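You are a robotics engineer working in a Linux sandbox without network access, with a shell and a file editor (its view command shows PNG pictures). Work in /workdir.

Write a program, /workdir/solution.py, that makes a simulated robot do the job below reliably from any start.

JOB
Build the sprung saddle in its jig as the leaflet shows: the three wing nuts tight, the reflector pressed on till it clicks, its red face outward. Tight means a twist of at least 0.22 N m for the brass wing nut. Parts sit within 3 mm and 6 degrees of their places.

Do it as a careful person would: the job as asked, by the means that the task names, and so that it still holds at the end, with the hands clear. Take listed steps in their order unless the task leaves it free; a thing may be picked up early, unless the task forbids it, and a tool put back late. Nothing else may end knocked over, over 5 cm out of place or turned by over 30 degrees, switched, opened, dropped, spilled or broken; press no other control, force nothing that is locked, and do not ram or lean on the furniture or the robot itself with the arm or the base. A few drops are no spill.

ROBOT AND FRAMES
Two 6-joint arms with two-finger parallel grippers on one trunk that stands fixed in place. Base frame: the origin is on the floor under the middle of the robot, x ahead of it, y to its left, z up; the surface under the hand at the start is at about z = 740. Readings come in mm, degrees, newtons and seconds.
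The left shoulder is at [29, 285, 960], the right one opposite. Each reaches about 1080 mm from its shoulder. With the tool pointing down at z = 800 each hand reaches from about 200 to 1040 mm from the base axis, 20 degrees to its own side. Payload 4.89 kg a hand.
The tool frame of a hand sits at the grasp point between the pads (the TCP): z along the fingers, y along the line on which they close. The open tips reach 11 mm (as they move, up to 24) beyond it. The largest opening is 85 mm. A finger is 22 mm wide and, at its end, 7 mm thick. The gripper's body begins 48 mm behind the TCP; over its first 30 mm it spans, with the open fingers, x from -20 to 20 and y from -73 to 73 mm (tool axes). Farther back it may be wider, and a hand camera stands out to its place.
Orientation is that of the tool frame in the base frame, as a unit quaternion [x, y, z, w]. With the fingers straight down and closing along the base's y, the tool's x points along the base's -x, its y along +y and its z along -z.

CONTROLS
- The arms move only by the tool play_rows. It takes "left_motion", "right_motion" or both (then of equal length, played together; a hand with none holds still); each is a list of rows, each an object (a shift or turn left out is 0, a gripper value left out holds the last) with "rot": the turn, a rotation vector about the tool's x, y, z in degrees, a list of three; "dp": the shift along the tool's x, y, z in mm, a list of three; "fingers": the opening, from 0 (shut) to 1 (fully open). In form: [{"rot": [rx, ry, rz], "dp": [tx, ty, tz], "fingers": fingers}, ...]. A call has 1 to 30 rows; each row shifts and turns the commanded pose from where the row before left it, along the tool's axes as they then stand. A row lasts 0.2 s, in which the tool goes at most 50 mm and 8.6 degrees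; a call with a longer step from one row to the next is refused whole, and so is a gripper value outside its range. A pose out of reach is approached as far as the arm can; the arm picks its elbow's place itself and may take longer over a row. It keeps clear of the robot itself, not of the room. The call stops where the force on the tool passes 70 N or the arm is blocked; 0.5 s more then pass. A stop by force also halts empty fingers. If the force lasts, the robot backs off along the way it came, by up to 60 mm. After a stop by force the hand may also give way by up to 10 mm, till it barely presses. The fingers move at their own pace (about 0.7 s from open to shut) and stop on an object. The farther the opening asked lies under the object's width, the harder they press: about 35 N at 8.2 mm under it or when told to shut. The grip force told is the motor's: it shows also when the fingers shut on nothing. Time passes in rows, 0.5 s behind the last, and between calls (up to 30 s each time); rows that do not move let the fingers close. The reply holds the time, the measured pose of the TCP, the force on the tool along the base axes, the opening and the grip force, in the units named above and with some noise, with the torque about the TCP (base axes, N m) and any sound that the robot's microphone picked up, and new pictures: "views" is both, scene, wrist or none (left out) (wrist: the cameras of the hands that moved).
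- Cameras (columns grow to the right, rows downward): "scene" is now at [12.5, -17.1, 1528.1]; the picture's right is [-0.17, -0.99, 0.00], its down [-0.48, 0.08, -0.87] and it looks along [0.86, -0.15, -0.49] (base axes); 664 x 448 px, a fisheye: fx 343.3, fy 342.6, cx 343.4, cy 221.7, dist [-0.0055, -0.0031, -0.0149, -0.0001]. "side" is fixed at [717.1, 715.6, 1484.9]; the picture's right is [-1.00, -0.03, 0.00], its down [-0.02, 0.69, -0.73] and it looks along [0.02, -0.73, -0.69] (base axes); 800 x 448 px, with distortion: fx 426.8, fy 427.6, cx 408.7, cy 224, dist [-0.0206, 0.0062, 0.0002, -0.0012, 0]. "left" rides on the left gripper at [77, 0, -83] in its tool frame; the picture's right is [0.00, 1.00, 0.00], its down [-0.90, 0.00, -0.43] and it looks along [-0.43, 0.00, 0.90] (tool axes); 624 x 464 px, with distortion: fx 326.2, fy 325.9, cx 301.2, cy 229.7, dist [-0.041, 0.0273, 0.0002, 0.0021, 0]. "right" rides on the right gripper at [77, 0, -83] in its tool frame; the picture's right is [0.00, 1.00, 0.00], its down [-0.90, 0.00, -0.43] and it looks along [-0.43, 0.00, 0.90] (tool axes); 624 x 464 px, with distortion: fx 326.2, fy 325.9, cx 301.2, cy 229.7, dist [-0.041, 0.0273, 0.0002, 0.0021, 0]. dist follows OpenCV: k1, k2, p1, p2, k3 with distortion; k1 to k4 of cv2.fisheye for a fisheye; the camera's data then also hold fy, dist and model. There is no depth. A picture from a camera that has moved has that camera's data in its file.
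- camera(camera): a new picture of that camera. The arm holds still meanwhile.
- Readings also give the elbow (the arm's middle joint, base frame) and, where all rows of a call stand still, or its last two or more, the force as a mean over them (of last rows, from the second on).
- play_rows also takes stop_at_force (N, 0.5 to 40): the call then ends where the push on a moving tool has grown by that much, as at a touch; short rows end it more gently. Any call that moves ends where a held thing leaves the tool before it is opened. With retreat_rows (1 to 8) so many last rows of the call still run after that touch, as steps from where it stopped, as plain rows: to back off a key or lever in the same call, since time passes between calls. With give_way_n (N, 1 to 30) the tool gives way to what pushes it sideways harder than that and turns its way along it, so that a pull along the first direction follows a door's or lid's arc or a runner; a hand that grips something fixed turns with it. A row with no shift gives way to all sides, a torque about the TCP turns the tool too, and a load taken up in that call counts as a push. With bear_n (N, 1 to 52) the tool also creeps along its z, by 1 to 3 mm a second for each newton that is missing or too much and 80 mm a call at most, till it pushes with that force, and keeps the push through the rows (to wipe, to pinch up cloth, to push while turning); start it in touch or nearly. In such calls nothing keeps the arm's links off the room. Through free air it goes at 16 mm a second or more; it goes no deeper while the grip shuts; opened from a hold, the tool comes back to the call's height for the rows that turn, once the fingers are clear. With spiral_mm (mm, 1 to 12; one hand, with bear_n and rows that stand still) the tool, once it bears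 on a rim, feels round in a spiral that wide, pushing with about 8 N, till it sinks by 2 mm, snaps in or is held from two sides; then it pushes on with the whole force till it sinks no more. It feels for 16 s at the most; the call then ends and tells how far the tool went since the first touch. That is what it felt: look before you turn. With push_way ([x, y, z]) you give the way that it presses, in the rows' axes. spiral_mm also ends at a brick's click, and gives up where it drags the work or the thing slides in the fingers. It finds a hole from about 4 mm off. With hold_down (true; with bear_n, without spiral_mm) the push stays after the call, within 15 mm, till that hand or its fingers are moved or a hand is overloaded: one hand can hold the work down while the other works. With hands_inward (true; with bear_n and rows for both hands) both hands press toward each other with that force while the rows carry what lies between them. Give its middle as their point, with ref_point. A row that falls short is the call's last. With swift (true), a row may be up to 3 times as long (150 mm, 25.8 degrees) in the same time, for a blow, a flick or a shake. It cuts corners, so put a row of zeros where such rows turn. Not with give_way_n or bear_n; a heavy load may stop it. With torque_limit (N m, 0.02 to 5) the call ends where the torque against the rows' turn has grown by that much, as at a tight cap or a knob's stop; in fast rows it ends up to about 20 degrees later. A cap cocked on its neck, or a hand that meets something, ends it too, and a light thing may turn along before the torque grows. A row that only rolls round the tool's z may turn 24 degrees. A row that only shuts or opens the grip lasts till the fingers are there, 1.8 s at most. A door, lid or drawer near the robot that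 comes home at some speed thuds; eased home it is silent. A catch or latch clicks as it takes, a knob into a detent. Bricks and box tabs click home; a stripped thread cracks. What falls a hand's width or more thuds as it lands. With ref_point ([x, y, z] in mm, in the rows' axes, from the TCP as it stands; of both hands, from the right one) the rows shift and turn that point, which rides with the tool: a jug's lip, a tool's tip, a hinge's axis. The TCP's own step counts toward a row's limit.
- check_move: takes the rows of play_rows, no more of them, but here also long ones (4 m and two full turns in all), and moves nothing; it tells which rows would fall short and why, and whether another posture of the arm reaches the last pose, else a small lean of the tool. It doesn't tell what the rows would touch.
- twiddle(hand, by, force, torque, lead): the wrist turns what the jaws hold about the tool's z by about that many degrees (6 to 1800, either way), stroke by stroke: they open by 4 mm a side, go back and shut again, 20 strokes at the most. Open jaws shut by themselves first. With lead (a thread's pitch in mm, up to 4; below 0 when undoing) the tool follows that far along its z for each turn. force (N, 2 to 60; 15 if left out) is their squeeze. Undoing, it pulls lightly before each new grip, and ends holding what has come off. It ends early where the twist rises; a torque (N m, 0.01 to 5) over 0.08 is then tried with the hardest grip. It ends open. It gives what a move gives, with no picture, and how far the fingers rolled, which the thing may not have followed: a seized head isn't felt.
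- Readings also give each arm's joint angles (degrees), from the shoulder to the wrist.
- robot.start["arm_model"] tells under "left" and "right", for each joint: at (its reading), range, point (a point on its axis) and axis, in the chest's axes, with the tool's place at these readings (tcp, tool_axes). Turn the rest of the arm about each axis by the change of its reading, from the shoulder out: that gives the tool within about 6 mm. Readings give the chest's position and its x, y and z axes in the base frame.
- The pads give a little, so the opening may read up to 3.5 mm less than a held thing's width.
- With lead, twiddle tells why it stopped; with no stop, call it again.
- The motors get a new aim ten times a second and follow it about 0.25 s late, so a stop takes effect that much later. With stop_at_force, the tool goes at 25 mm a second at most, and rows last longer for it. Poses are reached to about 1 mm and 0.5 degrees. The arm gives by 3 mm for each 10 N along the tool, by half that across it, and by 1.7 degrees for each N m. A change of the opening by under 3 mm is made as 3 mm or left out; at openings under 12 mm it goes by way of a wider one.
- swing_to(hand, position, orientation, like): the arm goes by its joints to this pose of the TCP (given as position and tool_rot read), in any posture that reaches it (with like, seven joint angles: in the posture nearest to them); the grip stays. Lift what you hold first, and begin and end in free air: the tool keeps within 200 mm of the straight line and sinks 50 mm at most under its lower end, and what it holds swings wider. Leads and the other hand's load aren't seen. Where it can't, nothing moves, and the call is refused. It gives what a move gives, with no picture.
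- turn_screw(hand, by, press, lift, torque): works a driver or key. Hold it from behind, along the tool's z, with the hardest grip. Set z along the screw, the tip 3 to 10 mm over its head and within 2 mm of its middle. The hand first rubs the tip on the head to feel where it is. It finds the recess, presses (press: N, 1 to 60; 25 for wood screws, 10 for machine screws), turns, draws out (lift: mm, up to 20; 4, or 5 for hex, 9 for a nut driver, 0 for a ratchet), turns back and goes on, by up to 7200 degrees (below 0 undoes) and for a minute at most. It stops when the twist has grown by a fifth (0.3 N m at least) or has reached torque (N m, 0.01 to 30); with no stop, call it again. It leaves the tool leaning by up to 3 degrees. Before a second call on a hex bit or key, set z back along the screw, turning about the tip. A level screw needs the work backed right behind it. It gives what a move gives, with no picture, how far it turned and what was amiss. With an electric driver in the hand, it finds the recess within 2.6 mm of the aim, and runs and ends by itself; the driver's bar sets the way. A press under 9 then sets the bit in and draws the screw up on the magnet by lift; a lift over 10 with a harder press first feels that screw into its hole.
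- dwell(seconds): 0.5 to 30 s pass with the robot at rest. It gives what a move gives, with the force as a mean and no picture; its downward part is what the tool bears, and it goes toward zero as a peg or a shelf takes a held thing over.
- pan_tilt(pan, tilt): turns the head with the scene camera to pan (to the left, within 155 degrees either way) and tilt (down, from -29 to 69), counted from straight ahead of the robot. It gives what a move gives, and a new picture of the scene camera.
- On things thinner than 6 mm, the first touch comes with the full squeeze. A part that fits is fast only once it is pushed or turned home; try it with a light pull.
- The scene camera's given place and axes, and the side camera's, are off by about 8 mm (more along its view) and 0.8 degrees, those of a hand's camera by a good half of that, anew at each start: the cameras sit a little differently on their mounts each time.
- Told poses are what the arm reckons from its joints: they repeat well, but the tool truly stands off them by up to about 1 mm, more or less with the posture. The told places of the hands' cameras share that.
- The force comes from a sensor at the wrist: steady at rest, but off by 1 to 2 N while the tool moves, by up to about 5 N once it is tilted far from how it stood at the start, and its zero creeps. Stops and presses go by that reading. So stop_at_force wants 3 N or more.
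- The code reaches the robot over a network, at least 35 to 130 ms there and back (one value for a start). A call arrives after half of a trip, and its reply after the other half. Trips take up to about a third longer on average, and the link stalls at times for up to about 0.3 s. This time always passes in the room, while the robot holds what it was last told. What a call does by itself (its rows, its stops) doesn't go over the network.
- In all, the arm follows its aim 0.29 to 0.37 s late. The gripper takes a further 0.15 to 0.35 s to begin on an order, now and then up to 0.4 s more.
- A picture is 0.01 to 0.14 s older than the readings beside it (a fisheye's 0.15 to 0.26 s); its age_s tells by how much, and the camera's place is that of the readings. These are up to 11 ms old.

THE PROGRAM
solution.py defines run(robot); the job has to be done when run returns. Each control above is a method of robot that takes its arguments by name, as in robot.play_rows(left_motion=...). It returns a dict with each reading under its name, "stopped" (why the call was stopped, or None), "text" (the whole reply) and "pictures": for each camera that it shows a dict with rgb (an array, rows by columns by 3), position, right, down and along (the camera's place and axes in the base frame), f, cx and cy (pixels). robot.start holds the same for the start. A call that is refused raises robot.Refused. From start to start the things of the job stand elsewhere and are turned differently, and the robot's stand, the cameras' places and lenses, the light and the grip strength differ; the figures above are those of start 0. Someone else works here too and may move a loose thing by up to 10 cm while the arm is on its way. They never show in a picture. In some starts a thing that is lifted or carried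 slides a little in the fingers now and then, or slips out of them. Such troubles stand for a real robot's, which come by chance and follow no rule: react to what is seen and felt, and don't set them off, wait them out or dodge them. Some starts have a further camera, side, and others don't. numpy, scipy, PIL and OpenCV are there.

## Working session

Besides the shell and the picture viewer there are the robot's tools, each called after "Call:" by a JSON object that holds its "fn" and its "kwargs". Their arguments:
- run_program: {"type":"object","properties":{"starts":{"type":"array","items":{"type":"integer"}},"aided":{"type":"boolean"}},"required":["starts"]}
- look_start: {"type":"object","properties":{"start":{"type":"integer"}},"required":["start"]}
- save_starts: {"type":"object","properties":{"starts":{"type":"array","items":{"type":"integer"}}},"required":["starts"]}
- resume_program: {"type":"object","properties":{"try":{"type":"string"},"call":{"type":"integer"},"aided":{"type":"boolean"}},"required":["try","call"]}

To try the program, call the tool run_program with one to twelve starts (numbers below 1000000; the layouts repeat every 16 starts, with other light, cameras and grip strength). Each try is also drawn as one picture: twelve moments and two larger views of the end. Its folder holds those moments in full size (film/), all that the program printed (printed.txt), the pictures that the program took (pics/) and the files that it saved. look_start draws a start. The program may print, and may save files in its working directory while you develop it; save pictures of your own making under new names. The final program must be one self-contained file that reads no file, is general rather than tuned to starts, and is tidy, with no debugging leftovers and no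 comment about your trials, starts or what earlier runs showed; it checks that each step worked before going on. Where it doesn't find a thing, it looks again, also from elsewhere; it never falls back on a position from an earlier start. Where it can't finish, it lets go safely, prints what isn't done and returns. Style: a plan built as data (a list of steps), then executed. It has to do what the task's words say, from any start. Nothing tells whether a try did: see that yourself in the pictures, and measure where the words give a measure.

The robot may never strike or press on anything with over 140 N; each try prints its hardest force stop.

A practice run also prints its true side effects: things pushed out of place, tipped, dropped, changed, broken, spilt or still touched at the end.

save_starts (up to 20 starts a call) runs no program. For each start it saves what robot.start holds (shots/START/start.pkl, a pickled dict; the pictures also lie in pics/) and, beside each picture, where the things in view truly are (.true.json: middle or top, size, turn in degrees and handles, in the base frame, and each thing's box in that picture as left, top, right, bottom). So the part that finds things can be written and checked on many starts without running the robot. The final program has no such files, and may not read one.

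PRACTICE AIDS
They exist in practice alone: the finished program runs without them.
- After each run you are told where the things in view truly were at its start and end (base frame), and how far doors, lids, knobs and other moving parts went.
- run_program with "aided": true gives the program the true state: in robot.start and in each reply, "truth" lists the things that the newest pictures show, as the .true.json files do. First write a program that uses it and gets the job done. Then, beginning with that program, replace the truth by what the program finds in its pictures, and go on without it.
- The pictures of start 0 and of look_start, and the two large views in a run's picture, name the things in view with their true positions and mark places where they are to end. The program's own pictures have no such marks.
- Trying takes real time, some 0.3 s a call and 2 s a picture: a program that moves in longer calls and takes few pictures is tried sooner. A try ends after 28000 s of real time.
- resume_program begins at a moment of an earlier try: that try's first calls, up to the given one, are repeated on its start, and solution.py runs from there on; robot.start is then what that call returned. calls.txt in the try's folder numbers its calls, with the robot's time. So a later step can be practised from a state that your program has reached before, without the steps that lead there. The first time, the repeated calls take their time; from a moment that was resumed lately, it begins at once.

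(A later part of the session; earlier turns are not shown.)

```bash
cd /workdir && cat dev/src/30_views.py dev/src/35_paints.py dev/src/40_arm.py
```

```text
# ---------------------------------------------------------------- pictures, and fitting solids to their edges

def blur(image, sigma):
    return cv2.GaussianBlur(image, (0, 0), sigma)


def sample(image, pixels):
    """The image at an array of (column, row)."""
    flat = pixels.reshape(-1, 2).astype(np.float32)
    grid = np.resize(flat, (len(flat) // 1024 + 1, 1024, 2))
    values = cv2.remap(image, grid, None, cv2.INTER_LINEAR)
    return values.reshape(-1, *image.shape[2:])[:len(flat)].reshape(pixels.shape[:-1] + image.shape[2:])


class View:
    """A picture from a hand's camera, with the pose and the opening that the hand had."""

    def __init__(self, arm, picture):
        self.arm, self.hand, self.width, self.rgb = arm, arm.pose, arm.width, picture["rgb"]
        self.focal, self.centre = np.array([picture["f"], picture["fy"]]), np.array([picture["cx"], picture["cy"]])
        self.dist, self.size = picture["dist"], np.array(self.rgb.shape[1::-1])
        self.paints, smooth = None, blur(self.rgb.astype(np.float32), 0.6)
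        self.slopes = [cv2.Scharr(smooth, cv2.CV_32F, *way) / 32 for way in ((1, 0), (0, 1))]

    @property
    def eye(self):
        return carry(self.hand, self.arm.mount[:3, 3])

    def project(self, points):
        q = (points - self.eye) @ (self.hand @ self.arm.mount)[:3, :3]
        x, y = (np.clip(q[..., i] / np.maximum(q[..., 2], 1), -2, 2) for i in (0, 1))
        k1, k2, p1, p2 = self.dist[:4]
        r = x * x + y * y
        f = 1 + k1 * r + k2 * r * r + 2 * (p1 * y + p2 * x)
        return np.stack([x * f + p2 * r, y * f + p1 * r], -1) * self.focal + self.centre

    def shows(self, points):
        """Which of the points lie in the picture and clear of the fingers."""
        pixels = self.project(points)
        seen = np.all((pixels > 3) & (pixels < self.size - 4), 1)
        for finger in finger_poses(self.width):
            back = inverse(self.hand @ finger)
            seen[seen] = ~FINGER.hides(carry(back, points[seen]), carry(back, self.eye))
        return seen

    def sees(self, solid, pose, points, cover):
        """Which of these points of the solid are in plain view."""
        seen = self.shows(carry(pose, points))
        for other, place in [(solid, pose), *cover]:
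            back = inverse(place)
            seen[seen] = ~other.hides(carry(back @ pose, points[seen]), carry(back, self.eye))
        return seen

    def contour(self, solid, pose, most=400, cover=()):
        """The solid's edges that this view has to show: their points, their ways, which are outline, and the
        length that each stands for."""
        eye, edges = carry(inverse(pose), self.eye), solid.edges
        a, b = (np.einsum("ni,ni->n", eye - edges[:, 0], edges[:, i]) > 0 for i in (2, 3))
        every = np.flatnonzero((a != b) | (a & b & solid.sharp))
        keep = every[thin(len(every), most)]
        keep = keep[self.sees(solid, pose, edges[keep, 0], cover)]
        return carry(pose, edges[keep, 0]), edges[keep, 1] @ pose[:3, :3].T, (a != b)[keep], 2 * max(1, len(every) / most)

    def linearise(self, points):
        """The points' pixels, and how these move with the points."""
        pixels = self.project(points[:, None] + 0.1 * np.eye(4, 3, -1))
        return pixels[:, 0], (pixels[:, 1:] - pixels[:, :1]) / 0.1

    def shifted(self, points, offsets):
        """The columns and rows of the points for each of the offsets."""
        pixels, moves = self.linearise(points)
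        return [np.clip(offsets @ moves[..., i].T + pixels[:, i] + 0.5, 0, self.size[i] - 1).astype(int) for i in (0, 1)]

    def across(self, points, ways):
        return unit(self.project(points + 0.1 * ways) - self.project(points))[:, ::-1] * [1, -1]

    def match(self, points, ways, reach):
        """For edge points: how far off the picture's edge lies, how that changes with the point, and its weight."""
        (pixels, moves), across = self.linearise(points), self.across(points, ways)
        steps = np.arange(-reach - 0.5, reach + 0.6, 0.5)
        gx, gy = (sample(slope, pixels[:, None] + across[:, None] * steps[:, None]) for slope in self.slopes)
        rise, skew = (np.linalg.norm(gx * d[:, None, :1] + gy * d[:, None, 1:], axis=2)
                      for d in (across, across[:, ::-1] * [1, -1]))
        rise = cv2.GaussianBlur(rise, (3, 1), 0, borderType=cv2.BORDER_REPLICATE)
        inner = rise[:, 1:-1]
        peaks = (inner >= rise[:, :-2]) & (inner > rise[:, 2:]) & (inner > 1.7 * skew[:, 1:-1]) & (inner > 1.5)
        best = (np.sqrt(inner) * peaks * np.exp(-1.5 * (steps[1:-1] / reach) ** 2)).argmax(1) + 1
        a, b, c = (rise[np.arange(len(points)), best + i] for i in (-1, 0, 1))
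        offsets = steps[best] + np.clip(0.25 * (a - c) / np.minimum(a - 2 * b + c, -1e-6), -0.5, 0.5)
        return offsets, np.einsum("nij,nj->ni", moves, across), peaks.any(1) * b * b / (b * b + 16)

    @cached_property
    def edge_maps(self):
        """For eight directions, how clearly an edge runs across each of them near each pixel."""
        gx, gy = self.slopes
        rises = [np.linalg.norm(gx * np.float32(np.cos(a)) + gy * np.float32(np.sin(a)), axis=2)
                 for a in np.arange(8) * np.pi / 8]
        clear = [np.maximum(rises[k] - 1.5 * rises[k - 4], 0) ** 2 for k in range(8)]
        return np.uint8([255 * blur(c / (c + 0.1 * rise ** 2 + 25), 1.0) for c, rise in zip(clear, rises)])

    def echo(self, points, ways, offsets):
        """For each offset of the edge points, how many of them come to lie on edges of the picture."""
        (u, v), across = self.shifted(points, offsets), self.across(points, ways)
        return self.edge_maps[np.rint(np.arctan2(across[:, 1], across[:, 0]) * 8 / np.pi).astype(int) % 8, v, u].sum(1) / 255


def adjust(sights, slack, reaches, cover=()):
    """Finds the numbers that lay the solids' edges on those of the pictures.

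    sights: (view, solid, its pose as a function of the numbers). slack: how large each number may be.
    reaches: how far edges are sought in each round, in pixels. Also returns the share of edges borne out."""
    stiff, x, share = np.diag(1 / np.square(slack)), np.zeros(len(slack)), 0.0
    for reach in reaches:
        rows = []
        for view, solid, place in sights:
            pose = place(x)
            points, ways, outline, _ = view.contour(solid, pose, 400 + 4 * int(solid.radius), cover)
            if len(points):
                offsets, pull, weights = view.match(points, ways, reach)
                own = carry(inverse(pose), points)
                slopes = [np.sum((carry(place(x + step), own) - points) * pull, 1) / 0.01
                          for step in 0.01 * np.eye(len(x))]
                rows.append(np.c_[offsets, weights, 0.4 + 0.6 * outline, np.transpose(slopes)])
        if sum(map(len, rows)) < 20:
            return x, 0.0
        rows, step = np.concatenate(rows), np.zeros(len(x))
        (offsets, weights, counts), slopes = rows[:, :3].T, rows[:, 3:]
        for _ in range(6):
            w = weights * counts / (1 + ((offsets - slopes @ step) / (reach / 3)) ** 2) / reach
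            step = np.linalg.solve(slopes.T @ (slopes * w[:, None]) + stiff, slopes.T @ (offsets * w) - stiff @ x)
        x = x + step
        share = np.average(weights * np.exp(-(offsets - slopes @ step) ** 2), weights=counts)
    return x, share


def fit(solid, pose, views, slack, reaches=(4, 3, 2, 1.5), cover=()):
    """A solid's pose, bettered from the views, and the share of its edges that they bear out."""
    def place(x):
        return nudge(x, carry(pose, solid.middle)) @ pose
    x, share = adjust([(view, solid, place) for view in views], slack, reaches, cover)
    return place(x), share


def pad_sights(views):
    return [(view, Solid(*map(pad, finger_poses(view.width)), cell=1.0), lambda x, hand=view.hand: hand @ nudge(x[:6]))
            for view in views]


def find_mount(arm, views):
    """Where a hand's camera truly sits, from the finger pads that it sees at several openings."""
    sights, offsets = pad_sights(views), lattice(*[np.arange(-16, 17)] * 3)
    votes = sum(view.echo(*view.contour(pads, view.hand, 100)[:2], offsets @ view.hand[:3, :3].T)
                for view, pads, _ in sights)
    arm.mount = shift(*-offsets[votes.argmax()]) @ arm.mount
    x, share = adjust(sights, (3, 3, 3, 0.5, 0.5, 0.5), (5, 4, 3, 2, 1.5, 1.5))
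    arm.mount = inverse(nudge(x)) @ arm.mount
    return share


def trim_mount(arm, views, shell):
    """Betters the camera's mount with the shell, which has to stand still from view to view."""
    def place(x, hand):
        return hand @ nudge(x[:6]) @ inverse(hand) @ nudge(x[6:], shell[:3, 3]) @ shell
    sights = pad_sights(views) + [(view, SHELL, lambda x, hand=view.hand: place(x, hand)) for view in views]
    x, share = adjust(sights, (2, 2, 2, 0.4, 0.4, 0.4, 3, 3, 3, 0.05, 0.05, 1), (5, 3, 2, 1.5, 1.5))
    arm.mount = inverse(nudge(x[:6])) @ arm.mount
    return share


# ---------------------------------------------------------------- colours

GROUND_COLOURS = np.log(np.float32([(1, 1, 1), (1.27, 1.06, 0.80), (1.72, 0.49, 0.44)]))  # table, board, shell


def ramp(x, zero, one):
    return np.clip((x - zero) / np.float32(one - zero), 0, 1)


def disc(radius):
    return cv2.getStructuringElement(cv2.MORPH_ELLIPSE, (2 * radius + 1,) * 2)


def read_paints(view, jig):
    """Per pixel, from 0 to 255: the evidence for each paint (170 is none either way), how much it stands out
    from the table, the board and the shell, and how colourful it is."""
    def stencil(outline, pose):
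        points = np.concatenate([along for _, along, _, _ in sides(outline, 4)])
        pixels = view.project(carry(jig @ pose, np.pad(points, ((0, 0), (0, 1)))))
        return cv2.fillPoly(np.zeros(view.rgb.shape[:2], np.uint8), [np.rint(pixels).astype(np.int32)], 1)
    zone = np.maximum(stencil(BOARD, np.eye(4)), 2 * stencil(TRAY, shift(z=14)))
    logs = np.log(blur(view.rgb.astype(np.float32), 0.7) + 4)
    probes = carry(jig, lattice(np.arange(-600, 600, 10), np.arange(-150, 450, 10), [0]))
    u, v = view.project(probes[view.shows(probes)]).astype(int).T
    u, v = u[zone[v, u] < 2], v[zone[v, u] < 2]
    logs -= np.median(logs[v, u] - GROUND_COLOURS[zone[v, u]], 0) if len(u) else np.median(logs, (0, 1))
    red, yellow, bright = logs[..., 0] - logs[..., 1], logs[..., 1] - logs[..., 2], np.log(np.exp(logs).mean(2))
    colourful, scarlet = np.hypot(red, yellow), ramp(red - yellow, 0.2, 0.45)
    grounds = [ramp(colourful, 0.13, 0.06), ramp(np.hypot(red - 0.18, yellow - 0.28), 0.15, 0.07), scarlet]
    bare, lit, light = np.choose(zone, grounds), bright - np.float32([0, 0.04, -0.13])[zone], 0
    for _ in range(3):
        weight = bare * np.exp(-((lit - light) / 0.3) ** 2)
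        total, count = (blur(cv2.resize(m, None, fx=1 / 8, fy=1 / 8, interpolation=cv2.INTER_AREA), 5)
                        for m in (weight * lit, weight))
        light = cv2.resize(total / (count + 0.01), tuple(view.size))
    bright = bright - light
    grounds[0] *= ramp(np.abs(bright), 0.35, 0.18)
    grounds[1] *= ramp(bright, -0.8, -0.45)
    ground = np.max([like * cv2.dilate(np.uint8(zone == k), disc(6)) for k, like in enumerate(grounds)], 0)
    slope = np.hypot(*(cv2.Scharr(np.exp(bright), cv2.CV_32F, *way) / 32 for way in ((1, 0), (0, 1))))
    busy = blur(np.minimum(slope, 0.1), 3)
    grey, brass = ramp(colourful, 0.25, 0.12), ramp(yellow - np.abs(red), 0.18, 0.32)
    paints = [np.maximum(grey * ramp(bright, -0.15, -0.45), ramp(bright, -1.1, -1.5)), scarlet,
              np.maximum(brass, 0.5 * ramp(bright, 0.3, 0.45)), ramp(bright, 0.12, 0.3) * ramp(red, 0.16, 0.1),
              grey * ramp(bright, -0.5, -0.25), ramp(busy, 0.025, 0.055) * (1 - brass) * (1 - scarlet)]
    maps = [(paint - np.maximum(ground, 0.5) + 1) / 1.5 for paint in paints] + [(1.3 - 0.3 * ground) / 1.5]
    maps += [np.maximum(1 - ground, ramp(busy, 0.012, 0.035)), ramp(colourful, 0.2, 0.35)]
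    maps = np.uint8(255 * np.dstack(maps) + 0.5)
    maps[stencil(LEAFLET, LEAFLET_PLACE) > 0] = [150] * 7 + [0, 0]
    return maps


# ---------------------------------------------------------------- arms

DOWN, WIDEST, STRETCH, ROLL = turn(Y, 180), 85.0, 810.0, 166.0


def row(step):
    return {"dp": step[:3, 3].tolist(), "rot": rotvec(step).tolist()}


def fingers(opening):
    return {**STILL, "fingers": float(min(1.0, opening / WIDEST))}


def rolls(degrees, pace, pitch=0.0):
    """Rows that roll the tool about its z, following a thread of this pitch."""
    count = int(abs(degrees) / pace) + 1
    return [row(turn(Z, degrees / count) @ shift(z=pitch * degrees / count / 360))] * count


STILL = row(np.eye(4))


def hand_pose(position, yaw=0.0, lean=0.0):
    """Fingers down with the camera on the robot's side, leaned away from the robot and then turned by yaw."""
    return shift(*position) @ turn(Z, yaw) @ turn(Y, -lean) @ DOWN


def hand_yaw(pose):
    return heading((align(pose[:3, 2], -Z) @ pose)[:3, 0] * -1)


def wrap(degrees, period=360.0):
    return (degrees + period / 2) % period - period / 2


class Trouble(Exception):
    """A step did not work."""


def raised(pose, by):
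    return shift(z=by) @ pose


def lean_of(pose):
    return angle(pose[:3, 2], -Z)


class Arm:
    def __init__(self, robot, name):
        self.robot, self.name, self.side = robot, name, 1 if name == "left" else -1
        start = robot.start
        self.base = np.array(start["chest position"]) + start["arm_model"][name]["point"][0]
        self.mount, self.offset, self.load, self.heard = NOMINAL_MOUNT, np.zeros(3), None, ""
        self.read(start)
        self.aim = self.pose

    def read(self, reply):
        self.reply, self.heard = reply, self.heard + str(reply.get("heard", ""))
        self.pose = shift(*self.offset + reply[self.name + "_position"])
        self.pose[:3, :3] = Rotation.from_quat(reply[self.name + "_tool_rot"]).as_matrix()
        if self.name in reply.get("pictures", {}):
            axes = np.transpose([reply["pictures"][self.name][key] for key in ("right", "down", "along")])
            self.pose[:3, :3] = Rotation.from_matrix(axes @ NOMINAL_MOUNT[:3, :3].T).as_matrix()
        self.width, self.squeeze = reply[self.name + "_width"], reply[self.name + "_grip_force"]
        self.force, self.torque = (np.array(reply[self.name + key]) for key in ("_wrist_force", "_ft_torque"))
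        return reply

    def joints(self, pose):
        """For a tool pose: where the wrist's last joint, its middle one and the forearm's end are."""
        wrist = pose[:3, 3] - 242 * pose[:3, 2]
        bearing = np.arctan2(wrist[1] - self.base[1], wrist[0] - self.base[0])
        bearing += self.side * np.arcsin(133 / max(134, apart(wrist, self.base)))
        across, (x, y, z) = np.array([-np.sin(bearing), np.cos(bearing), 0]), pose[:3, 2]
        middle = wrist - 100 * unit(np.array([-z * across[1], z * across[0], x * across[1] - y * across[0]]))
        return np.array([wrist, middle, middle + self.side * 133 * across])

    def posture(self, pose):
        """For a tool pose: how far the arm is stretched (817 mm at most), and the last joint's angle."""
        wrist, middle, forearm = self.joints(pose)
        return np.linalg.norm(forearm - self.base), heading([pose[:3, 0] @ (middle - wrist), pose[:3, 1] @ (wrist - middle)])

    def strain(self, pose):
        """What it costs to take this pose; infinite where the arm cannot."""
        stretch, roll = self.posture(pose)
        if not 350 < stretch < STRETCH or abs(roll) > ROLL:
            return np.inf
        return 0.2 * max(0, stretch - 785) + 0.02 * abs(roll)

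    def drawn_in(self, pose):
        """The pose, or where it is too far, the like of it nearer to the shoulder."""
        while self.posture(pose)[0] > STRETCH + 2:
            pose = shift(*3 * unit(self.base - pose[:3, 3])[:2]) @ pose
        return pose

    def between(self, start, goal, shares):
        """Poses on the straight way from start to goal, rolling the way that the last joint can."""
        tilt = rotvec(align(start[:3, 2], goal[:3, 2]))
        roll = rotvec(inverse(turn(tilt) @ start) @ goal)[2]
        roll += 360 * round((self.posture(goal)[1] - self.posture(start)[1] - roll) / 360)
        poses = [turn(tilt, s) @ start @ turn(Z, roll * s) for s in shares]
        for pose, s in zip(poses, shares):
            pose[:3, 3] = start[:3, 3] + s * (goal[:3, 3] - start[:3, 3])
        return poses

    def rows(self, goals, pace):
        """Rows through the poses, with a pause at each corner."""
        rows, at = [], self.aim
        for goal in goals:
            eighths = self.between(at, goal, np.linspace(0, 1, 9))
            swing = 8 * rotvec(inverse(eighths[0]) @ eighths[1])
            count = int(max(np.linalg.norm(goal[:3, 3] - at[:3, 3]) / pace, np.linalg.norm(swing) / 8.3)) + 1
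            rows += [STILL] * bool(rows)
            for pose in self.between(at, goal, np.arange(1, count + 1) / count):
                rows.append(row(inverse(at) @ pose))
                at = pose
        return rows

    def play(self, rows, **options):
        """Plays rows and keeps track of the commanded pose, from which the next rows will count.
        Tells whether a touch or a twist that was asked for ended them."""
        for first in range(0, len(rows), 30):
            chunk, last = rows[first:first + 30], first + 30 >= len(rows)
            asked = {key: value for key, value in options.items() if last or key != "views"}
            try:
                stopped = self.read(self.robot.play_rows(**{self.name + "_motion": chunk}, **asked))["stopped"]
            except self.robot.Refused as refusal:
                raise Trouble(f"a move was refused: {refusal}") from None
            for step in chunk:
                self.aim = self.aim @ nudge([*step["dp"], *step["rot"]])
            if stopped or "views" in asked or "bear_n" in asked:
                self.aim = self.pose
            if self.load and not self.load.follow(self):
                raise Trouble(f"the {self.load.thing.kind} left the {self.name} hand")
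            if stopped and not {"stop_at_force", "torque_limit"} & set(options):
                raise Trouble(f"the {self.name} hand was stopped: {stopped}")
            if stopped:
                return True
        return False

    def go(self, *goals, opening=None, look=False):
        """Moves through the poses; with look, comes to rest and returns the camera's view."""
        rows = self.rows(goals, 48) + [STILL] * (2 if look else 0)
        if opening is not None:
            rows[0] = {**fingers(opening), **rows[0]}
        self.play(rows, **({"views": "wrist"} if look else {}))
        if goals and np.linalg.norm((self.pose - goals[-1])[:3, 3]) > 8:
            raise Trouble(f"the {self.name} hand did not get where it was sent")
        return View(self, self.reply["pictures"][self.name]) if look else None

    def feel(self, goal, force=4.0, pace=4.0):
        """Moves slowly toward the pose and stops at a touch; returns how far short of it the hand ends."""
        touched = self.play(self.rows([goal], pace), stop_at_force=force)
        return np.linalg.norm((self.pose - goal)[:3, 3]) if touched else 0.0

    def set_fingers(self, opening):
        self.play([fingers(opening)])
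```

```bash
cd /workdir && cat dev/src/50_bench.py
```

```text
# ---------------------------------------------------------------- what lies on the bench

KIT = {"buffer": 4, "seat": 2, "spacer": 1, "spring": 2, "cup": 2, "frame": 1, "nut": 3, "post": 1, "collar": 1,
       "reflector": 1}
ROUND = {"buffer", "seat", "spacer", "spring", "cup", "post", "collar"}
ENDS_ALIKE = {"buffer", "spacer", "spring", "post", "collar"}
UPRIGHT, LYING, UPSIDE_DOWN = np.eye(4), turn(Y, 90), turn(Y, 180)
RESTS = {  # how a part may lie, and after what turn about the vertical it looks the same
    **{kind: [(UPRIGHT, 0), (LYING, 180)] for kind in ENDS_ALIKE},
    "seat": [(UPRIGHT, 0), (UPSIDE_DOWN, 0)],
    "cup": [(UPRIGHT, 0), (UPSIDE_DOWN, 0)],
    "frame": [(UPRIGHT, 360)],
    "nut": [(UPRIGHT, 180), (turn(X, 125), 360)] + [(turn(X, 91) @ turn(Z, roll), 360) for roll in (-19, 19)],
    "reflector": [(UPRIGHT, 360), (LYING, 180), (turn(Y, -90), 180), (turn(X, 90), 360)],
}
CORNER, CELL, CELLS = np.array([300.0, -800.0]), 2.0, (450, 800)
MAP = CORNER + CELL * (lattice(*map(np.arange, CELLS)) + 0.5)


def cells(points):
    return tuple(np.clip(((points[..., i] - CORNER[i]) / CELL).astype(int), 0, CELLS[i] - 1) for i in (0, 1))


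def edge_worth(solid):
    """The square mm of colour that a mm of edge is worth as evidence; among a spring's coils edges are cheap."""
    return 2.0 if solid.main_paint == COIL else 6.0


def stamp(heights, solid, pose):
    points = carry(pose, solid.points)
    np.maximum.at(heights, cells(points), points[:, 2])


class Thing:
    def __init__(self, kind, pose):
        self.kind, self.solid, self.pose = kind, SOLIDS[kind], pose
        self.gain = self.colour = self.share = self.moves = 0

    @property
    def middle(self):
        return carry(self.pose, self.solid.middle)

    @property
    def spot(self):
        return self.pose[:3, 3] if self.kind == "frame" else self.middle

    @property
    def likely(self):
        return self.share > (0.18 if self.kind == "spring" else 0.24) and self.gain > 60 and self.colour > -0.08

    def overlaps(self, solid, pose):
        own = self.solid.points[thin(len(self.solid.points), 300)]
        points = carry(inverse(pose) @ self.pose, self.solid.middle + 0.8 * (own - self.solid.middle))
        return np.mean(cKDTree(solid.points).query(points, distance_upper_bound=3)[0] < 3) > 0.2


def from_above(views, read, heights):
    """For each cell of the map: the mean of read(view) over the views that show the cell at this height."""
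    coarse = np.c_[MAP, heights.ravel()].reshape(*CELLS, 3)[::2, ::2].reshape(-1, 3)
    total, count = 0.0, 0.0
    for view in views:
        near = 1e5 * view.shows(coarse) / np.sum((coarse - view.eye) ** 2, 1)
        total = total + near[:, None] ** 2 * sample(read(view), view.project(coarse)).reshape(len(coarse), -1)
        count = count + near[:, None] ** 2
    mean = np.float32(total / (count + 1e-3)).reshape(CELLS[0] // 2, CELLS[1] // 2, -1)
    return cv2.resize(mean, CELLS[::-1])


def find_red(views, table):
    """The shell is the largest red patch: returns roughly its origin, and the way to its thin end, the nose."""
    def redness(view):
        return np.float32(view.rgb[..., 0] > 2.0 * view.rgb[..., 1] + 10)
    red = np.uint8(from_above(views, redness, np.full(CELLS, table + 15)) > 0.5)
    red = cv2.morphologyEx(cv2.morphologyEx(red, cv2.MORPH_CLOSE, disc(4)), cv2.MORPH_OPEN, disc(10))
    labels = cv2.connectedComponents(red)[1].ravel()
    if not labels.any():
        return None, None
    patch = MAP[labels == np.bincount(labels)[1:].argmax() + 1]
    middle = patch.mean(0)
    way = np.linalg.svd(patch - middle, full_matrices=False)[2][0]
    way *= np.sign(np.mean(((patch - middle) @ way) ** 3))
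    return middle + 17 * way, way


def find_shell(views, table):
    """The shell's pose, if the views show it."""
    origin, way = find_red(views, table)
    if origin is None:
        return None
    offsets, best = lattice(*[np.arange(-20, 21, 2)] * 2, np.arange(-12, 13, 3)), []
    for yaw in heading(way) + np.arange(-12, 13, 1.5):
        pose = shift(*origin, table + BOARD_THICK) @ turn(Z, yaw)
        votes = sum(view.echo(*view.contour(SHELL, pose, 80)[:2], offsets) for view in views)
        best.append((votes.max(), shift(*offsets[votes.argmax()]) @ pose))
    pose, share = fit(SHELL, max(best, key=lambda b: b[0])[1], views, (5, 5, 5, 0.1, 0.1, 2), (6, 4, 3, 2, 1.5))
    return pose if share > 0.25 else None


class Bench:
    """The jig, what is built on the shell, the loose things, and maps of how high all this stands."""

    def __init__(self, shell, views):
        self.shell, self.built, self.things = shell, [], []
        self.jig = fit(JIG, shell, views, (3, 3, 0.3, 0.05, 0.05, 1), (5, 3, 2, 1.5), [(SHELL, shell)])[0]
        self.table = self.jig[2, 3] - BOARD_THICK
        x, y, _ = carry(inverse(self.jig), np.c_[MAP, np.full(len(MAP), self.table)]).T.reshape(3, *CELLS)
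        self.brink = polygon_distance(BOARD, np.c_[x.ravel(), y.ravel()]).reshape(CELLS)
        in_tray = polygon_distance(TRAY, np.c_[x.ravel(), y.ravel()]).reshape(CELLS) < 0
        self.floor = np.float32(self.table + BOARD_THICK * (self.brink < 0) + SHELL_FLOOR * in_tray)
        leaflet = (np.abs(x + 5) < 232) * np.clip((-160 - y) * 2.2, 0, 280)
        gaudy = np.uint8((from_above(views, self.paints, self.floor + 10)[..., -1] > 110) & (self.brink > 12))
        cloths = cv2.morphologyEx(cv2.morphologyEx(gaudy, cv2.MORPH_OPEN, disc(3)), cv2.MORPH_CLOSE, disc(3))
        cloths = gaudy & cv2.dilate(cv2.morphologyEx(cloths, cv2.MORPH_OPEN, disc(15)), disc(10))
        self.clutter = np.maximum(leaflet, 50.0 * cv2.morphologyEx(cloths, cv2.MORPH_CLOSE, disc(10)))
        self.zone = (self.clutter == 0) & (self.brink < 260) & (MAP[:, 0].reshape(CELLS) < 1140)
        self.fixtures = np.maximum(self.floor, np.float32(self.table + self.clutter))
        stamp(self.fixtures, JIG, self.jig)

    def paints(self, view):
        if view.paints is None:
            view.paints = read_paints(view, self.jig)
        return view.paints

    def assembly(self):
        return [(SHELL, self.shell)] + [(SOLIDS[kind], self.shell @ place) for kind, place in self.built]

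    def solids(self, without=None):
        return self.assembly() + [(thing.solid, thing.pose) for thing in self.things if thing is not without]

    def missing(self):
        return Counter(KIT) - Counter([kind for kind, _ in self.built] + [thing.kind for thing in self.things])

    def rested(self, solid, pose, offsets=np.zeros((1, 3))):
        """The level offsets, each with the rise or fall that brings the solid to rest on what is under it."""
        points = carry(pose, solid.edges[solid.sharp, 0])
        points = points[thin(len(points), 250)] + offsets[:, None]
        return np.c_[offsets[:, :2], (self.floor[cells(points)] - points[..., 2]).max(1)]

    def settle(self, thing, most):
        """Lays a thing flat that is tilted by at most so many degrees; tells whether it did."""
        up = thing.pose[2, :3]
        flat = unit(up * [1, 1, 0]) if thing.kind in ROUND and abs(up[2]) < 0.3 else np.eye(3)[np.abs(up).argmax()]
        flat = thing.pose[:3, :3] @ flat * np.sign(flat @ up)
        if angle(flat, Z) > most or thing.kind == "nut" and up[2] < 0.5:
            return False
        thing.pose = about(thing.middle, align(flat, Z)) @ thing.pose
        rise = self.rested(thing.solid, thing.pose)[0]
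        thing.pose = shift(*rise * (abs(rise[2]) < 1 + most / 4)) @ thing.pose
        return True

    def attitudes(self, kind, spot):
        """The ways that a part may lie here: flat, or tipped over the board's edge."""
        step = 6 if kind == "frame" else 12 if kind in ("spring", "post", "spacer") else 20
        poses = [turn(Z, yaw) @ rest for rest, period in RESTS[kind] for yaw in range(0, max(period, 1), step)]
        if -5 < self.brink[cells(spot)] < SOLIDS[kind].radius and kind != "frame":
            outward = unit(np.array([self.brink[cells(spot + 4 * d)] - self.brink[cells(spot - 4 * d)] for d in (X, Y, Z)]))
            poses += [turn(np.cross(Z, outward), tilt) @ pose for pose in poses for tilt in (15, 30)]
        return poses

    def tint(self, solid, pose, views, offsets, cover, most):
        """For each offset of the solid: the colours' evidence, in square mm and as a mean. Its paints count for it
        within its outline, and against it just outside."""
        inside, outside, area = np.zeros(len(offsets)), np.zeros(len(offsets)), 1e-6
        for view in views:
            eye, skin, paints = carry(inverse(pose), view.eye), solid.skin, self.paints(view)
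            facing = np.einsum("ni,ni->n", unit(eye - skin[:, 0]), skin[:, 1])
            front = np.flatnonzero(facing > 0.15)
            keep = front[thin(len(front), most)]
            weight = 4 * len(front) / len(keep)
            keep = keep[view.sees(solid, pose, skin[keep, 0], cover)]
            weight = weight * facing[keep] * (0.7 + 0.3 * skin[keep, 1] @ pose[2, :3])
            u, v = view.shifted(carry(pose, skin[keep, 0]), offsets)
            inside += (paints[v, u, solid.paint[keep]] / 170 - 1) @ weight
            area += weight.sum()
            halo = solid.halo(eye, 3.5)
            u, v = view.shifted(carry(pose, halo[view.sees(solid, pose, halo, cover)]), offsets)
            outside += np.maximum(paints[v, u, solid.main_paint] / 170 - 1, 0).sum(1) * solid.radius
        return (inside - outside) / len(views), inside / area

    def votes(self, solid, pose, views, offsets, cover):
        """For each offset of the solid: the evidence from colours and edges."""
        contours = [(view, *view.contour(solid, pose, 90, cover)) for view in views]
        edges = sum(length * (view.echo(points, ways, offsets) - 0.15 * len(points)) for view, points, ways, _, length in contours)
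        return self.tint(solid, pose, views, offsets, cover, 90)[0] + edge_worth(solid) * edges / len(views)

    def judge(self, thing, views, cover, slack):
        """Lays the thing on the pictures' edges and tells how well they bear it out."""
        thing.pose, thing.share = fit(thing.solid, thing.pose, views, slack, cover=cover)
        gain, colour = self.tint(thing.solid, thing.pose, views, np.zeros((1, 3)), cover, 400)
        length = np.mean([len(c[0]) * c[3] for c in (view.contour(thing.solid, thing.pose, 200, cover) for view in views)])
        thing.gain = gain[0] + 2 * edge_worth(thing.solid) * length * (thing.share - 0.27)
        thing.colour = colour[0]
        return thing

    def identify(self, kind, spot, views, cover):
        """The pose in which a part of this kind best explains what the views show near the spot."""
        solid, spot = SOLIDS[kind], np.array([*spot[:2], self.floor[cells(spot)]])
        views = sorted((view for view in views if view.shows(spot[None])[0]), key=lambda v: np.linalg.norm(v.eye - spot))[:4]
        cover = [(other, place) for other, place in cover if apart(place[:3, 3], spot) < other.radius + solid.radius + 80]
        if not views:
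            return Thing(kind, shift(*spot))
        level, tries = lattice(*[np.linspace(-1, 1, 15) * max(12, solid.radius / 5)] * 2, [0]), []
        for attitude in self.attitudes(kind, spot):
            pose = shift(*spot) @ attitude @ shift(*-solid.middle * (kind != "frame"))
            pose = shift(*self.rested(solid, pose)[0]) @ pose
            offsets = self.rested(solid, pose, level)
            gain = self.votes(solid, pose, views[:3], offsets, cover)
            tries.append((gain.max(), shift(*offsets[gain.argmax()]) @ pose))
        tries = [self.judge(Thing(kind, pose), views, cover, (3, 3, 0.7, 4, 4, 8))
                 for _, pose in sorted(tries, key=lambda t: -t[0])[:3]]
        return max(tries, key=lambda thing: thing.gain)

    def spots(self, kind, above, count):
        """Where the map shows most of this kind's paints."""
        solid = SOLIDS[kind]
        paints = np.unique(solid.paint[solid.paint != ANY]) if kind != "post" else [ANY]
        strength = np.float32(np.maximum(above[..., paints].max(2) / 170 - 0.6, 0) * above[..., -2] / 255)
        strength = blur(strength * self.zone, min(solid.radius, 35) / 2.5 / CELL)
        peaks = np.flatnonzero((strength == cv2.dilate(strength, disc(6))) & (strength > 0.03))
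        return MAP[peaks[np.argsort(-strength.ravel()[peaks])[:count]]]

    def search(self, views, wanted):
        """Adds to the things those of the wanted kinds and numbers that the views show, the clearest first."""
        above, wanted, found = from_above(views, self.paints, self.floor + 8), Counter(wanted), {}
        for spare, least in ((1, 0.45), (3, 0.35), (6, 0.0)):
            cover, taken = self.solids(), np.zeros(CELLS, np.float32)
            for solid, pose in cover:
                stamp(taken, solid, pose)
            above[cv2.dilate(taken, disc(2)) > self.floor + 1.5] = 0
            for kind in +wanted:
                in_holder = kind == "post" and spare == 1
                for spot in [carry(self.jig, np.r_[HOLDER, 0])] if in_holder else self.spots(kind, above, wanted[kind] + spare):
                    if (kind, *spot) not in found:
                        found[(kind, *spot)] = self.identify(kind, spot, views, cover)
            for thing in sorted(found.values(), key=lambda thing: -thing.gain):
                if wanted[thing.kind] and thing.likely and thing.share > least:
                    if not any(thing.overlaps(*other) for other in self.solids()):
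                        self.things.append(thing)
                        wanted[thing.kind] -= 1
```

```bash
cd /workdir && cat dev/src/55_plans.py dev/src/58_steps.py
```

```text
# ---------------------------------------------------------------- room for the hand

def box_points(xs, ys, zs, spacing):
    points = lattice(*(np.linspace(a, b, int(np.ceil((b - a) / spacing)) + 1) for a, b in (xs, ys, zs)))
    return points[np.any((points == points.min(0)) | (points == points.max(0)), 1)]


@lru_cache(None)
def hand_points(opening):
    """Points on the fingers, and on the rest of the hand."""
    tip, y = tip_reach(opening), opening / 2
    finger = np.r_[box_points((-11, 11), (y, y + 7), (tip - 38, tip - 2), 3.8), box_points((-9, 9), (y, y + 7), (tip, tip), 3.8),
                   box_points((-7.5, 7.5), (y + 7, y + 13), (tip - 42, tip - 7), 5)]
    half = np.r_[box_points((-14, 14), (y, y + 30), (-55, tip - 43), 10), box_points((-20, 20), (0, 73), (-80, -48), 10),
                 box_points((-14, 14), (y + 30, y + 31 + (42.5 - y) / 2), (-55, tip - 58), 10)]
    back = np.r_[box_points((36, 95), (-22, 22), (-125, -80), 10), box_points((-57, -42), (-16, 16), (-120, -82), 11),
                 box_points((-38, 38), (-38, 38), (-190, -82), 13)]
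    return np.r_[finger, finger * [1, -1, 1]], np.r_[half, half * [1, -1, 1], back]


class Relief:
    """How high all things stand, widened by several margins."""

    def __init__(self, bench, without=None):
        heights = bench.fixtures.copy()
        for solid, pose in bench.solids(without):
            stamp(heights, solid, pose)
        self.tight, self.loose, self.roomy = (cv2.dilate(heights, disc(radius)) for radius in (1, 3, 7))
        self.wide = cv2.dilate(heights, np.ones((55, 55)))

    @staticmethod
    def sunk(heights, pose, points):
        points = carry(pose, points)
        return (heights[cells(points)] - points[:, 2]).max()

    def rise(self, arm, pose, opening):
        """How far the hand has to be raised from this pose to touch nothing."""
        tips, body = hand_points(round(opening))
        return max(self.sunk(self.tight, pose, tips) + 1.5, self.sunk(self.loose, pose, body) + 4,
                   self.sunk(self.wide, UPRIGHT, arm.joints(pose)) + 62)

    def spare(self, arm, pose, width, room):
        """How far above this pose the hand has to stay to hold a thing and to let it go."""
        return max(0, self.rise(arm, pose, width), self.rise(arm, pose, width + room))

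    def crowding(self, pose, opening):
        """What it costs that the hand comes near to things."""
        tips, body = hand_points(round(opening))
        return sum(np.clip(self.sunk(heights, pose, points) + gap, 0, 6)
                   for heights, points, gap in ((self.loose, tips, 0), (self.roomy, body, 10)))

    def route(self, arm, goal, opening):
        """Poses that lead up, across just over all that stands in the way, and down to the goal."""
        points = np.concatenate([p for width in (arm.width, opening) for p in hand_points(round(width))])
        if arm.load:
            points = np.r_[points, carry(arm.load.held, arm.load.thing.solid.points)]
        way = arm.between(arm.aim, goal, np.linspace(0, 1, 12 + int(apart(arm.aim[:3, 3], goal[:3, 3]) / 15)))
        rises = [max(self.sunk(self.roomy, pose, points) + 14, self.sunk(self.wide, UPRIGHT, arm.joints(pose)) + 75)
                 for pose in way]
        if max(rises) <= 0:
            return [goal]
        top, legs = max(pose[2, 3] + rise for pose, rise in zip(way, rises)), []
        for end in (arm.aim, goal):
            high = raised(end, max(0, top - end[2, 3]))
            near = arm.drawn_in(high)
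            legs.append([] if top <= end[2, 3] else [high] if near is high else [raised(end, min(50, top - end[2, 3])), near])
        return legs[0] + legs[1][::-1] + [goal]


# ---------------------------------------------------------------- grips, and where they lead

# How a part can be gripped: the turns of the closing line about the part's z; the width there; the heights of what
# the pads bear on; the heights to aim at; up to what lean of the hand the part can be fitted from this grip; the
# opening to ask for (rubber is only pinched); and how far sideways the pads' contacts lie and spread.
Grip = namedtuple("Grip", "spins width band anchors most_lean asked skew breadth", defaults=(42, 0, 0, 0))
ALL_ROUND = range(0, 360, 15)
GRIPS = {
    "buffer": [Grip(ALL_ROUND, 23.9, (1, 9), (5,), asked=19.0)],
    "seat": [Grip(ALL_ROUND, 40.0, (1, 8), (4.5,), asked=34.0)],
    "spacer": [Grip(ALL_ROUND, 17.8, (0, 54), (42, 27))],
    "spring": [Grip(ALL_ROUND, 33.4, (0, 47), (33, 24), 37)],
    "cup": [Grip(ALL_ROUND, 37.9, (4.4, 11.2), (8,))],
    "frame": [Grip(ALL_ROUND, 29.0, (4, 34), (20,))],
    "nut": [Grip((0, 180), 18.8, (1, 12), (10,), 22), Grip((90, 270), 38.0, (11, 21), (16,), -1, breadth=1.5),
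            Grip((70, 110, 250, 290), 37.0, (11, 21), (16,), -1, skew=6.3, breadth=1.5)],
    "post": [Grip(ALL_ROUND, 21.9, (0, 104), (88, 52))],
    "collar": [Grip(ALL_ROUND, 33.9, (1, 13), (7,))],
    "reflector": [Grip((90, 270), 16.0, (3, 28), (20, 15), 32, breadth=8), Grip((0, 180), 43.0, (1, 29), (15,), -1, breadth=5)],
}
TOPPLES = {"seat": 75, "cup": 60, "buffer": 45, "collar": 45, "nut": 35, "spring": 10}  # lands upright from this tilt
HOVER, DETOUR, FIRST_TWIST = 55.0, 40.0, 110.0

Pick = namedtuple("Pick", "cost arm grip hand opening")
Put = namedtuple("Put", "cost hand spare spin")
Move = namedtuple("Move", "cost pick load put")


class Load:
    """A thing in a hand; held is its pose in the tool frame."""

    def __init__(self, thing, grip, held):
        self.thing, self.grip, self.held = thing, grip, held

    def follow(self, arm):
        """Tells whether the fingers still hold the thing. A nut that they squeeze askew across its wings
        rolls, rising off the ground, till they bear on its hub."""
        hub = GRIPS["nut"][0]
        if self.thing.kind == "nut" and self.grip is not hub and abs(arm.width - hub.width) < 3:
            rolled = min((self.held @ turn(Z, roll) for roll in range(-70, 71, 5)), key=lambda held: abs(abs(held[1, 0]) - 0.3))
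            self.grip, self.held = hub, shift(*7 * arm.pose[2, :3] * (1, 0, 1)) @ rolled
        return abs(arm.width - self.grip.width) < 5 and arm.squeeze > 1


def plain_pose(thing):
    """Of the poses in which the thing looks the same, the most upright; a round one gets a level y axis."""
    pose = thing.pose
    if thing.kind in ENDS_ALIKE and pose[2, 2] < 0:
        pose = pose @ about(thing.solid.middle, UPSIDE_DOWN)
    if thing.kind in ROUND:
        pose = pose @ turn(Z, heading(pose[2, :2]) if abs(pose[2, 2]) < 0.997 else -heading(pose[:3, 0]))
    return pose


def bearing_length(grip, place):
    """How much of what the pads can bear on they cover, in mm; place is the grip's frame in the tool frame."""
    contacts = lattice((-grip.skew, grip.skew), (-grip.breadth, 0, grip.breadth), np.arange(*grip.band) + 0.5)
    contacts = carry(place, np.c_[contacts[:, 0] + contacts[:, 1], 0 * contacts[:, 0], contacts[:, 2]])
    depth = tip_reach(grip.width) - contacts[:, 2]
    covered = np.clip(np.min([11.5 - np.abs(contacts[:, 0]), depth + 0.5, 37 - depth], 0) / 3, 0, 1)
    return covered.reshape(2, -1).sum(1).min() / 3


def picks(arms, thing, around, beside):
    """Yields ways to grip the thing, each after the least that it and all later ones can cost."""
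    options = []
    poses, upright = [thing.pose], thing.pose[2, 2] > 0.5
    if thing.kind in ENDS_ALIKE and not upright:
        poses.append(thing.pose @ about(thing.solid.middle, UPSIDE_DOWN))
    leans = [*range(-180, 180, 10), *(-25, -15, -5, 5, 15, 25) * (thing.kind == "nut")]
    for pose, grip in product(poses, [grip for grip in GRIPS[thing.kind] if not grip.skew or abs(thing.pose[2, 2]) < 0.3]):
        for spin, lean in product(grip.spins, leans):
            frame = pose @ turn(Z, spin)
            hand = frame @ shift(z=grip.anchors[0]) @ turn(Y, -lean) @ DOWN @ shift(z=8 - tip_reach(grip.width))
            if hand[2, 2] < -0.5 and abs(hand[2, 1]) < 0.45:
                tilt = 0.3 * lean_of(hand) + 30 * abs(hand[2, 1])
                options += [(tilt + arm.strain(hand) + arm.strain(raised(hand, HOVER)) + 0.01 * angle(hand[:3, 0], arm.aim[:3, 0]),
                             arm, grip, pose, frame, hand) for arm in arms]
    for least, arm, grip, pose, frame, plain in sorted(options, key=lambda option: option[0]):
        if least == np.inf:
            return
        up, best = unit(Z - plain[2, 1] * plain[:3, 1]), None
        for graze, anchor, side, gap in product((0, 1.5), grip.anchors, (0, 4, -4, 8, -8), (18, 10)):
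            cost = least + 4 * graze + 0.4 * abs(side) + 0.5 * (18 - gap) + 3 * (anchor != grip.anchors[0])
            hand = shift(*frame[:3, 2] * (anchor - grip.anchors[0])) @ plain @ shift(x=side)
            if best and cost >= best.cost or thing.kind == "nut" and grip.most_lean > 0 and abs(side) > 4:
                continue
            rise = max(0, max(around.rise(arm, hand, grip.width + gap), beside.rise(arm, hand, grip.width)) - graze)
            hand = shift(*up * rise / up[2]) @ hand
            bearing = bearing_length(grip, inverse(hand) @ frame)
            if bearing > 2.5 and beside.rise(arm, hand, grip.width + gap) < 0.5 + graze:
                cost += 60 / min(bearing, 12) - 5 + beside.crowding(hand, grip.width + gap)
                cost += 0.2 * apart(carry(hand, tip_reach(grip.width) * Z - 8 * Z), thing.middle) * (thing.kind != "frame")
                if not best or cost < best.cost:
                    best = Pick(cost, arm, grip, hand, grip.width + gap)
        if best:
            yield least, best, Load(thing, grip, inverse(best.hand) @ pose)


def viewing_pose(hand):
    """From a pose over the stud, one from which the camera sees the stud past the part."""
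    back = np.clip(25 + np.degrees(np.arcsin(hand[2, 0])), 0, 40)
    return shift(*-back * unit(hand[:2, 0]), 25) @ hand


def fitting(arm, load, step, shell, relief):
    """The best way for this hand to bring its load to the step's place, if there is one."""
    goal, back, best = shell @ step.place, inverse(load.held), None
    lean = lean_of(goal @ back)
    if lean > load.grip.most_lean:
        return None
    depth = step.entry - step.place[2, 3]
    for spin in ALL_ROUND if step.kind in ROUND or step.kind == "nut" else [0]:
        hand = goal @ turn(Z, spin) @ back
        poses = [hand, raised(hand, depth + 4), viewing_pose(raised(hand, max(depth, STUD_TOP - step.place[2, 3])))]
        if step.kind == "nut":
            poses = poses[1:] + [raised(goal @ turn(Z, spin - share * FIRST_TWIST) @ back, depth) for share in (0.5, 1)]
            if arm.posture(poses[-1])[1] < arm.posture(hand)[1]:
                continue
        cost = 0.3 * lean + sum(map(arm.strain, poses))
        if cost < (best.cost if best else np.inf):
            spare = relief.spare(arm, hand, load.grip.width, 10)
            cost += 0.1 * spare + relief.crowding(raised(hand, spare), load.grip.width + 10)
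            if spare <= step.fall and (not best or cost < best.cost):
                best = Put(cost, hand, spare, spin)
    return best


def free_spot(bench, relief, solid):
    """A bare place on the table that both hands reach well."""
    room = cv2.distanceTransform(np.uint8((relief.tight < bench.table + 3) & bench.zone), cv2.DIST_L2, 5).ravel() * CELL
    worth = np.minimum(room, solid.radius + 70) - 0.15 * np.linalg.norm(MAP - (620, bench.shell[1, 3] / 2), axis=1)
    return np.r_[MAP[worth.argmax()], bench.table]


def setting(arm, load, bench, relief, spot):
    """The best way for this hand to set its load down on the spot, upright if it can."""
    thing, best = load.thing, None
    for lean in sorted(range(-60, 61, 5), key=abs):
        attitude = hand_pose((0, 0, 0), 0, lean)
        tilt = angle((attitude @ load.held)[:3, 2], Z)
        least = 0.3 * (abs(lean) + tilt) + (tilt > TOPPLES.get(thing.kind, 0) + 3) * (60 + 2 * abs(wrap(tilt, 90)))
        if best and least >= best.cost:
            continue
        attitude = shift(*spot - carry(attitude @ load.held, thing.solid.middle)) @ attitude
        attitude = shift(*bench.rested(thing.solid, attitude @ load.held)[0]) @ attitude
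        for yaw in ALL_ROUND:
            hand = about(spot, turn(Z, yaw)) @ attitude
            cost = least + arm.strain(hand) + arm.strain(raised(hand, HOVER))
            if cost < (best.cost if best else np.inf):
                spare = max(0, relief.spare(arm, hand, load.grip.width, 14) - 1)
                cost += 3 * spare + 80 * (spare > 4) + relief.crowding(raised(hand, spare), load.grip.width + 14)
                if not best or cost < best.cost:
                    best = Put(cost, hand, spare, yaw)
    return best


def plan_move(arms, bench, thing, step):
    """How to grip the thing and put it on the step's place; with no put, it first goes to a free spot."""
    thing.pose = plain_pose(thing)
    around, beside = Relief(bench), Relief(bench, thing)
    spot, detour = free_spot(bench, beside, thing.solid), DETOUR * (1 + thing.moves)
    best = Move(np.inf, None, None, None)
    for least, pick, load in picks(arms, thing, around, beside):
        if least >= best.cost:
            break
        put = pick.cost < best.cost and fitting(pick.arm, load, step, bench.shell, beside)
        if put and pick.cost + put.cost < best.cost:
            best = Move(pick.cost + put.cost, pick, load, put)
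        put = pick.cost + detour < best.cost and setting(pick.arm, load, bench, beside, spot)
        if put and pick.cost + put.cost + detour < best.cost:
            best = Move(pick.cost + put.cost + detour, pick, load, None)
    return best


# ---------------------------------------------------------------- the plan

# place: where the part ends, in the shell's frame; entry: the height at which its foot meets what guides it;
# fall: how far it may slide down by itself; host: what it has to be lined up with; finish: how it is made fast.
Step = namedtuple("Step", "name kind place entry fall host finish")


def on_stud(kind, stud, height, entry=STUD_TOP, fall=35, finish="release"):
    return Step(f"{kind} on the {stud} stud", kind, shift(*STUDS[stud], height), entry, fall, "shell", finish)


REAR = ("rear right", "rear left")
PLAN = [
    on_stud("buffer", "nose", SHELL_FLOOR),
    *[on_stud("seat", stud, SHELL_FLOOR) for stud in REAR],
    on_stud("spacer", "nose", 13.0),
    *[on_stud("spring", stud, 11.6, entry=16.2, fall=0) for stud in REAR],
    *[on_stud("cup", stud, 54.7, fall=15) for stud in REAR],
    Step("frame on the studs", "frame", shift(z=67.0), STUD_TOP, 5, "shell", "release"),
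    *[on_stud("buffer", stud, 70.0, fall=10) for stud in STUDS],
    *[on_stud("nut", stud, 80.0, fall=8, finish="screw") for stud in STUDS],
    Step("post in the socket", "post", shift(z=70.0), 101.0, 10, "frame", "release"),
    Step("collar on the socket", "collar", shift(z=101.0), 174.8, 35, "post", "release"),
    Step("reflector on the tab", "reflector", shift(TAB_X, 0, 70.4), 67.0 + TAB_TOP, 0, "frame", "click"),
]
```

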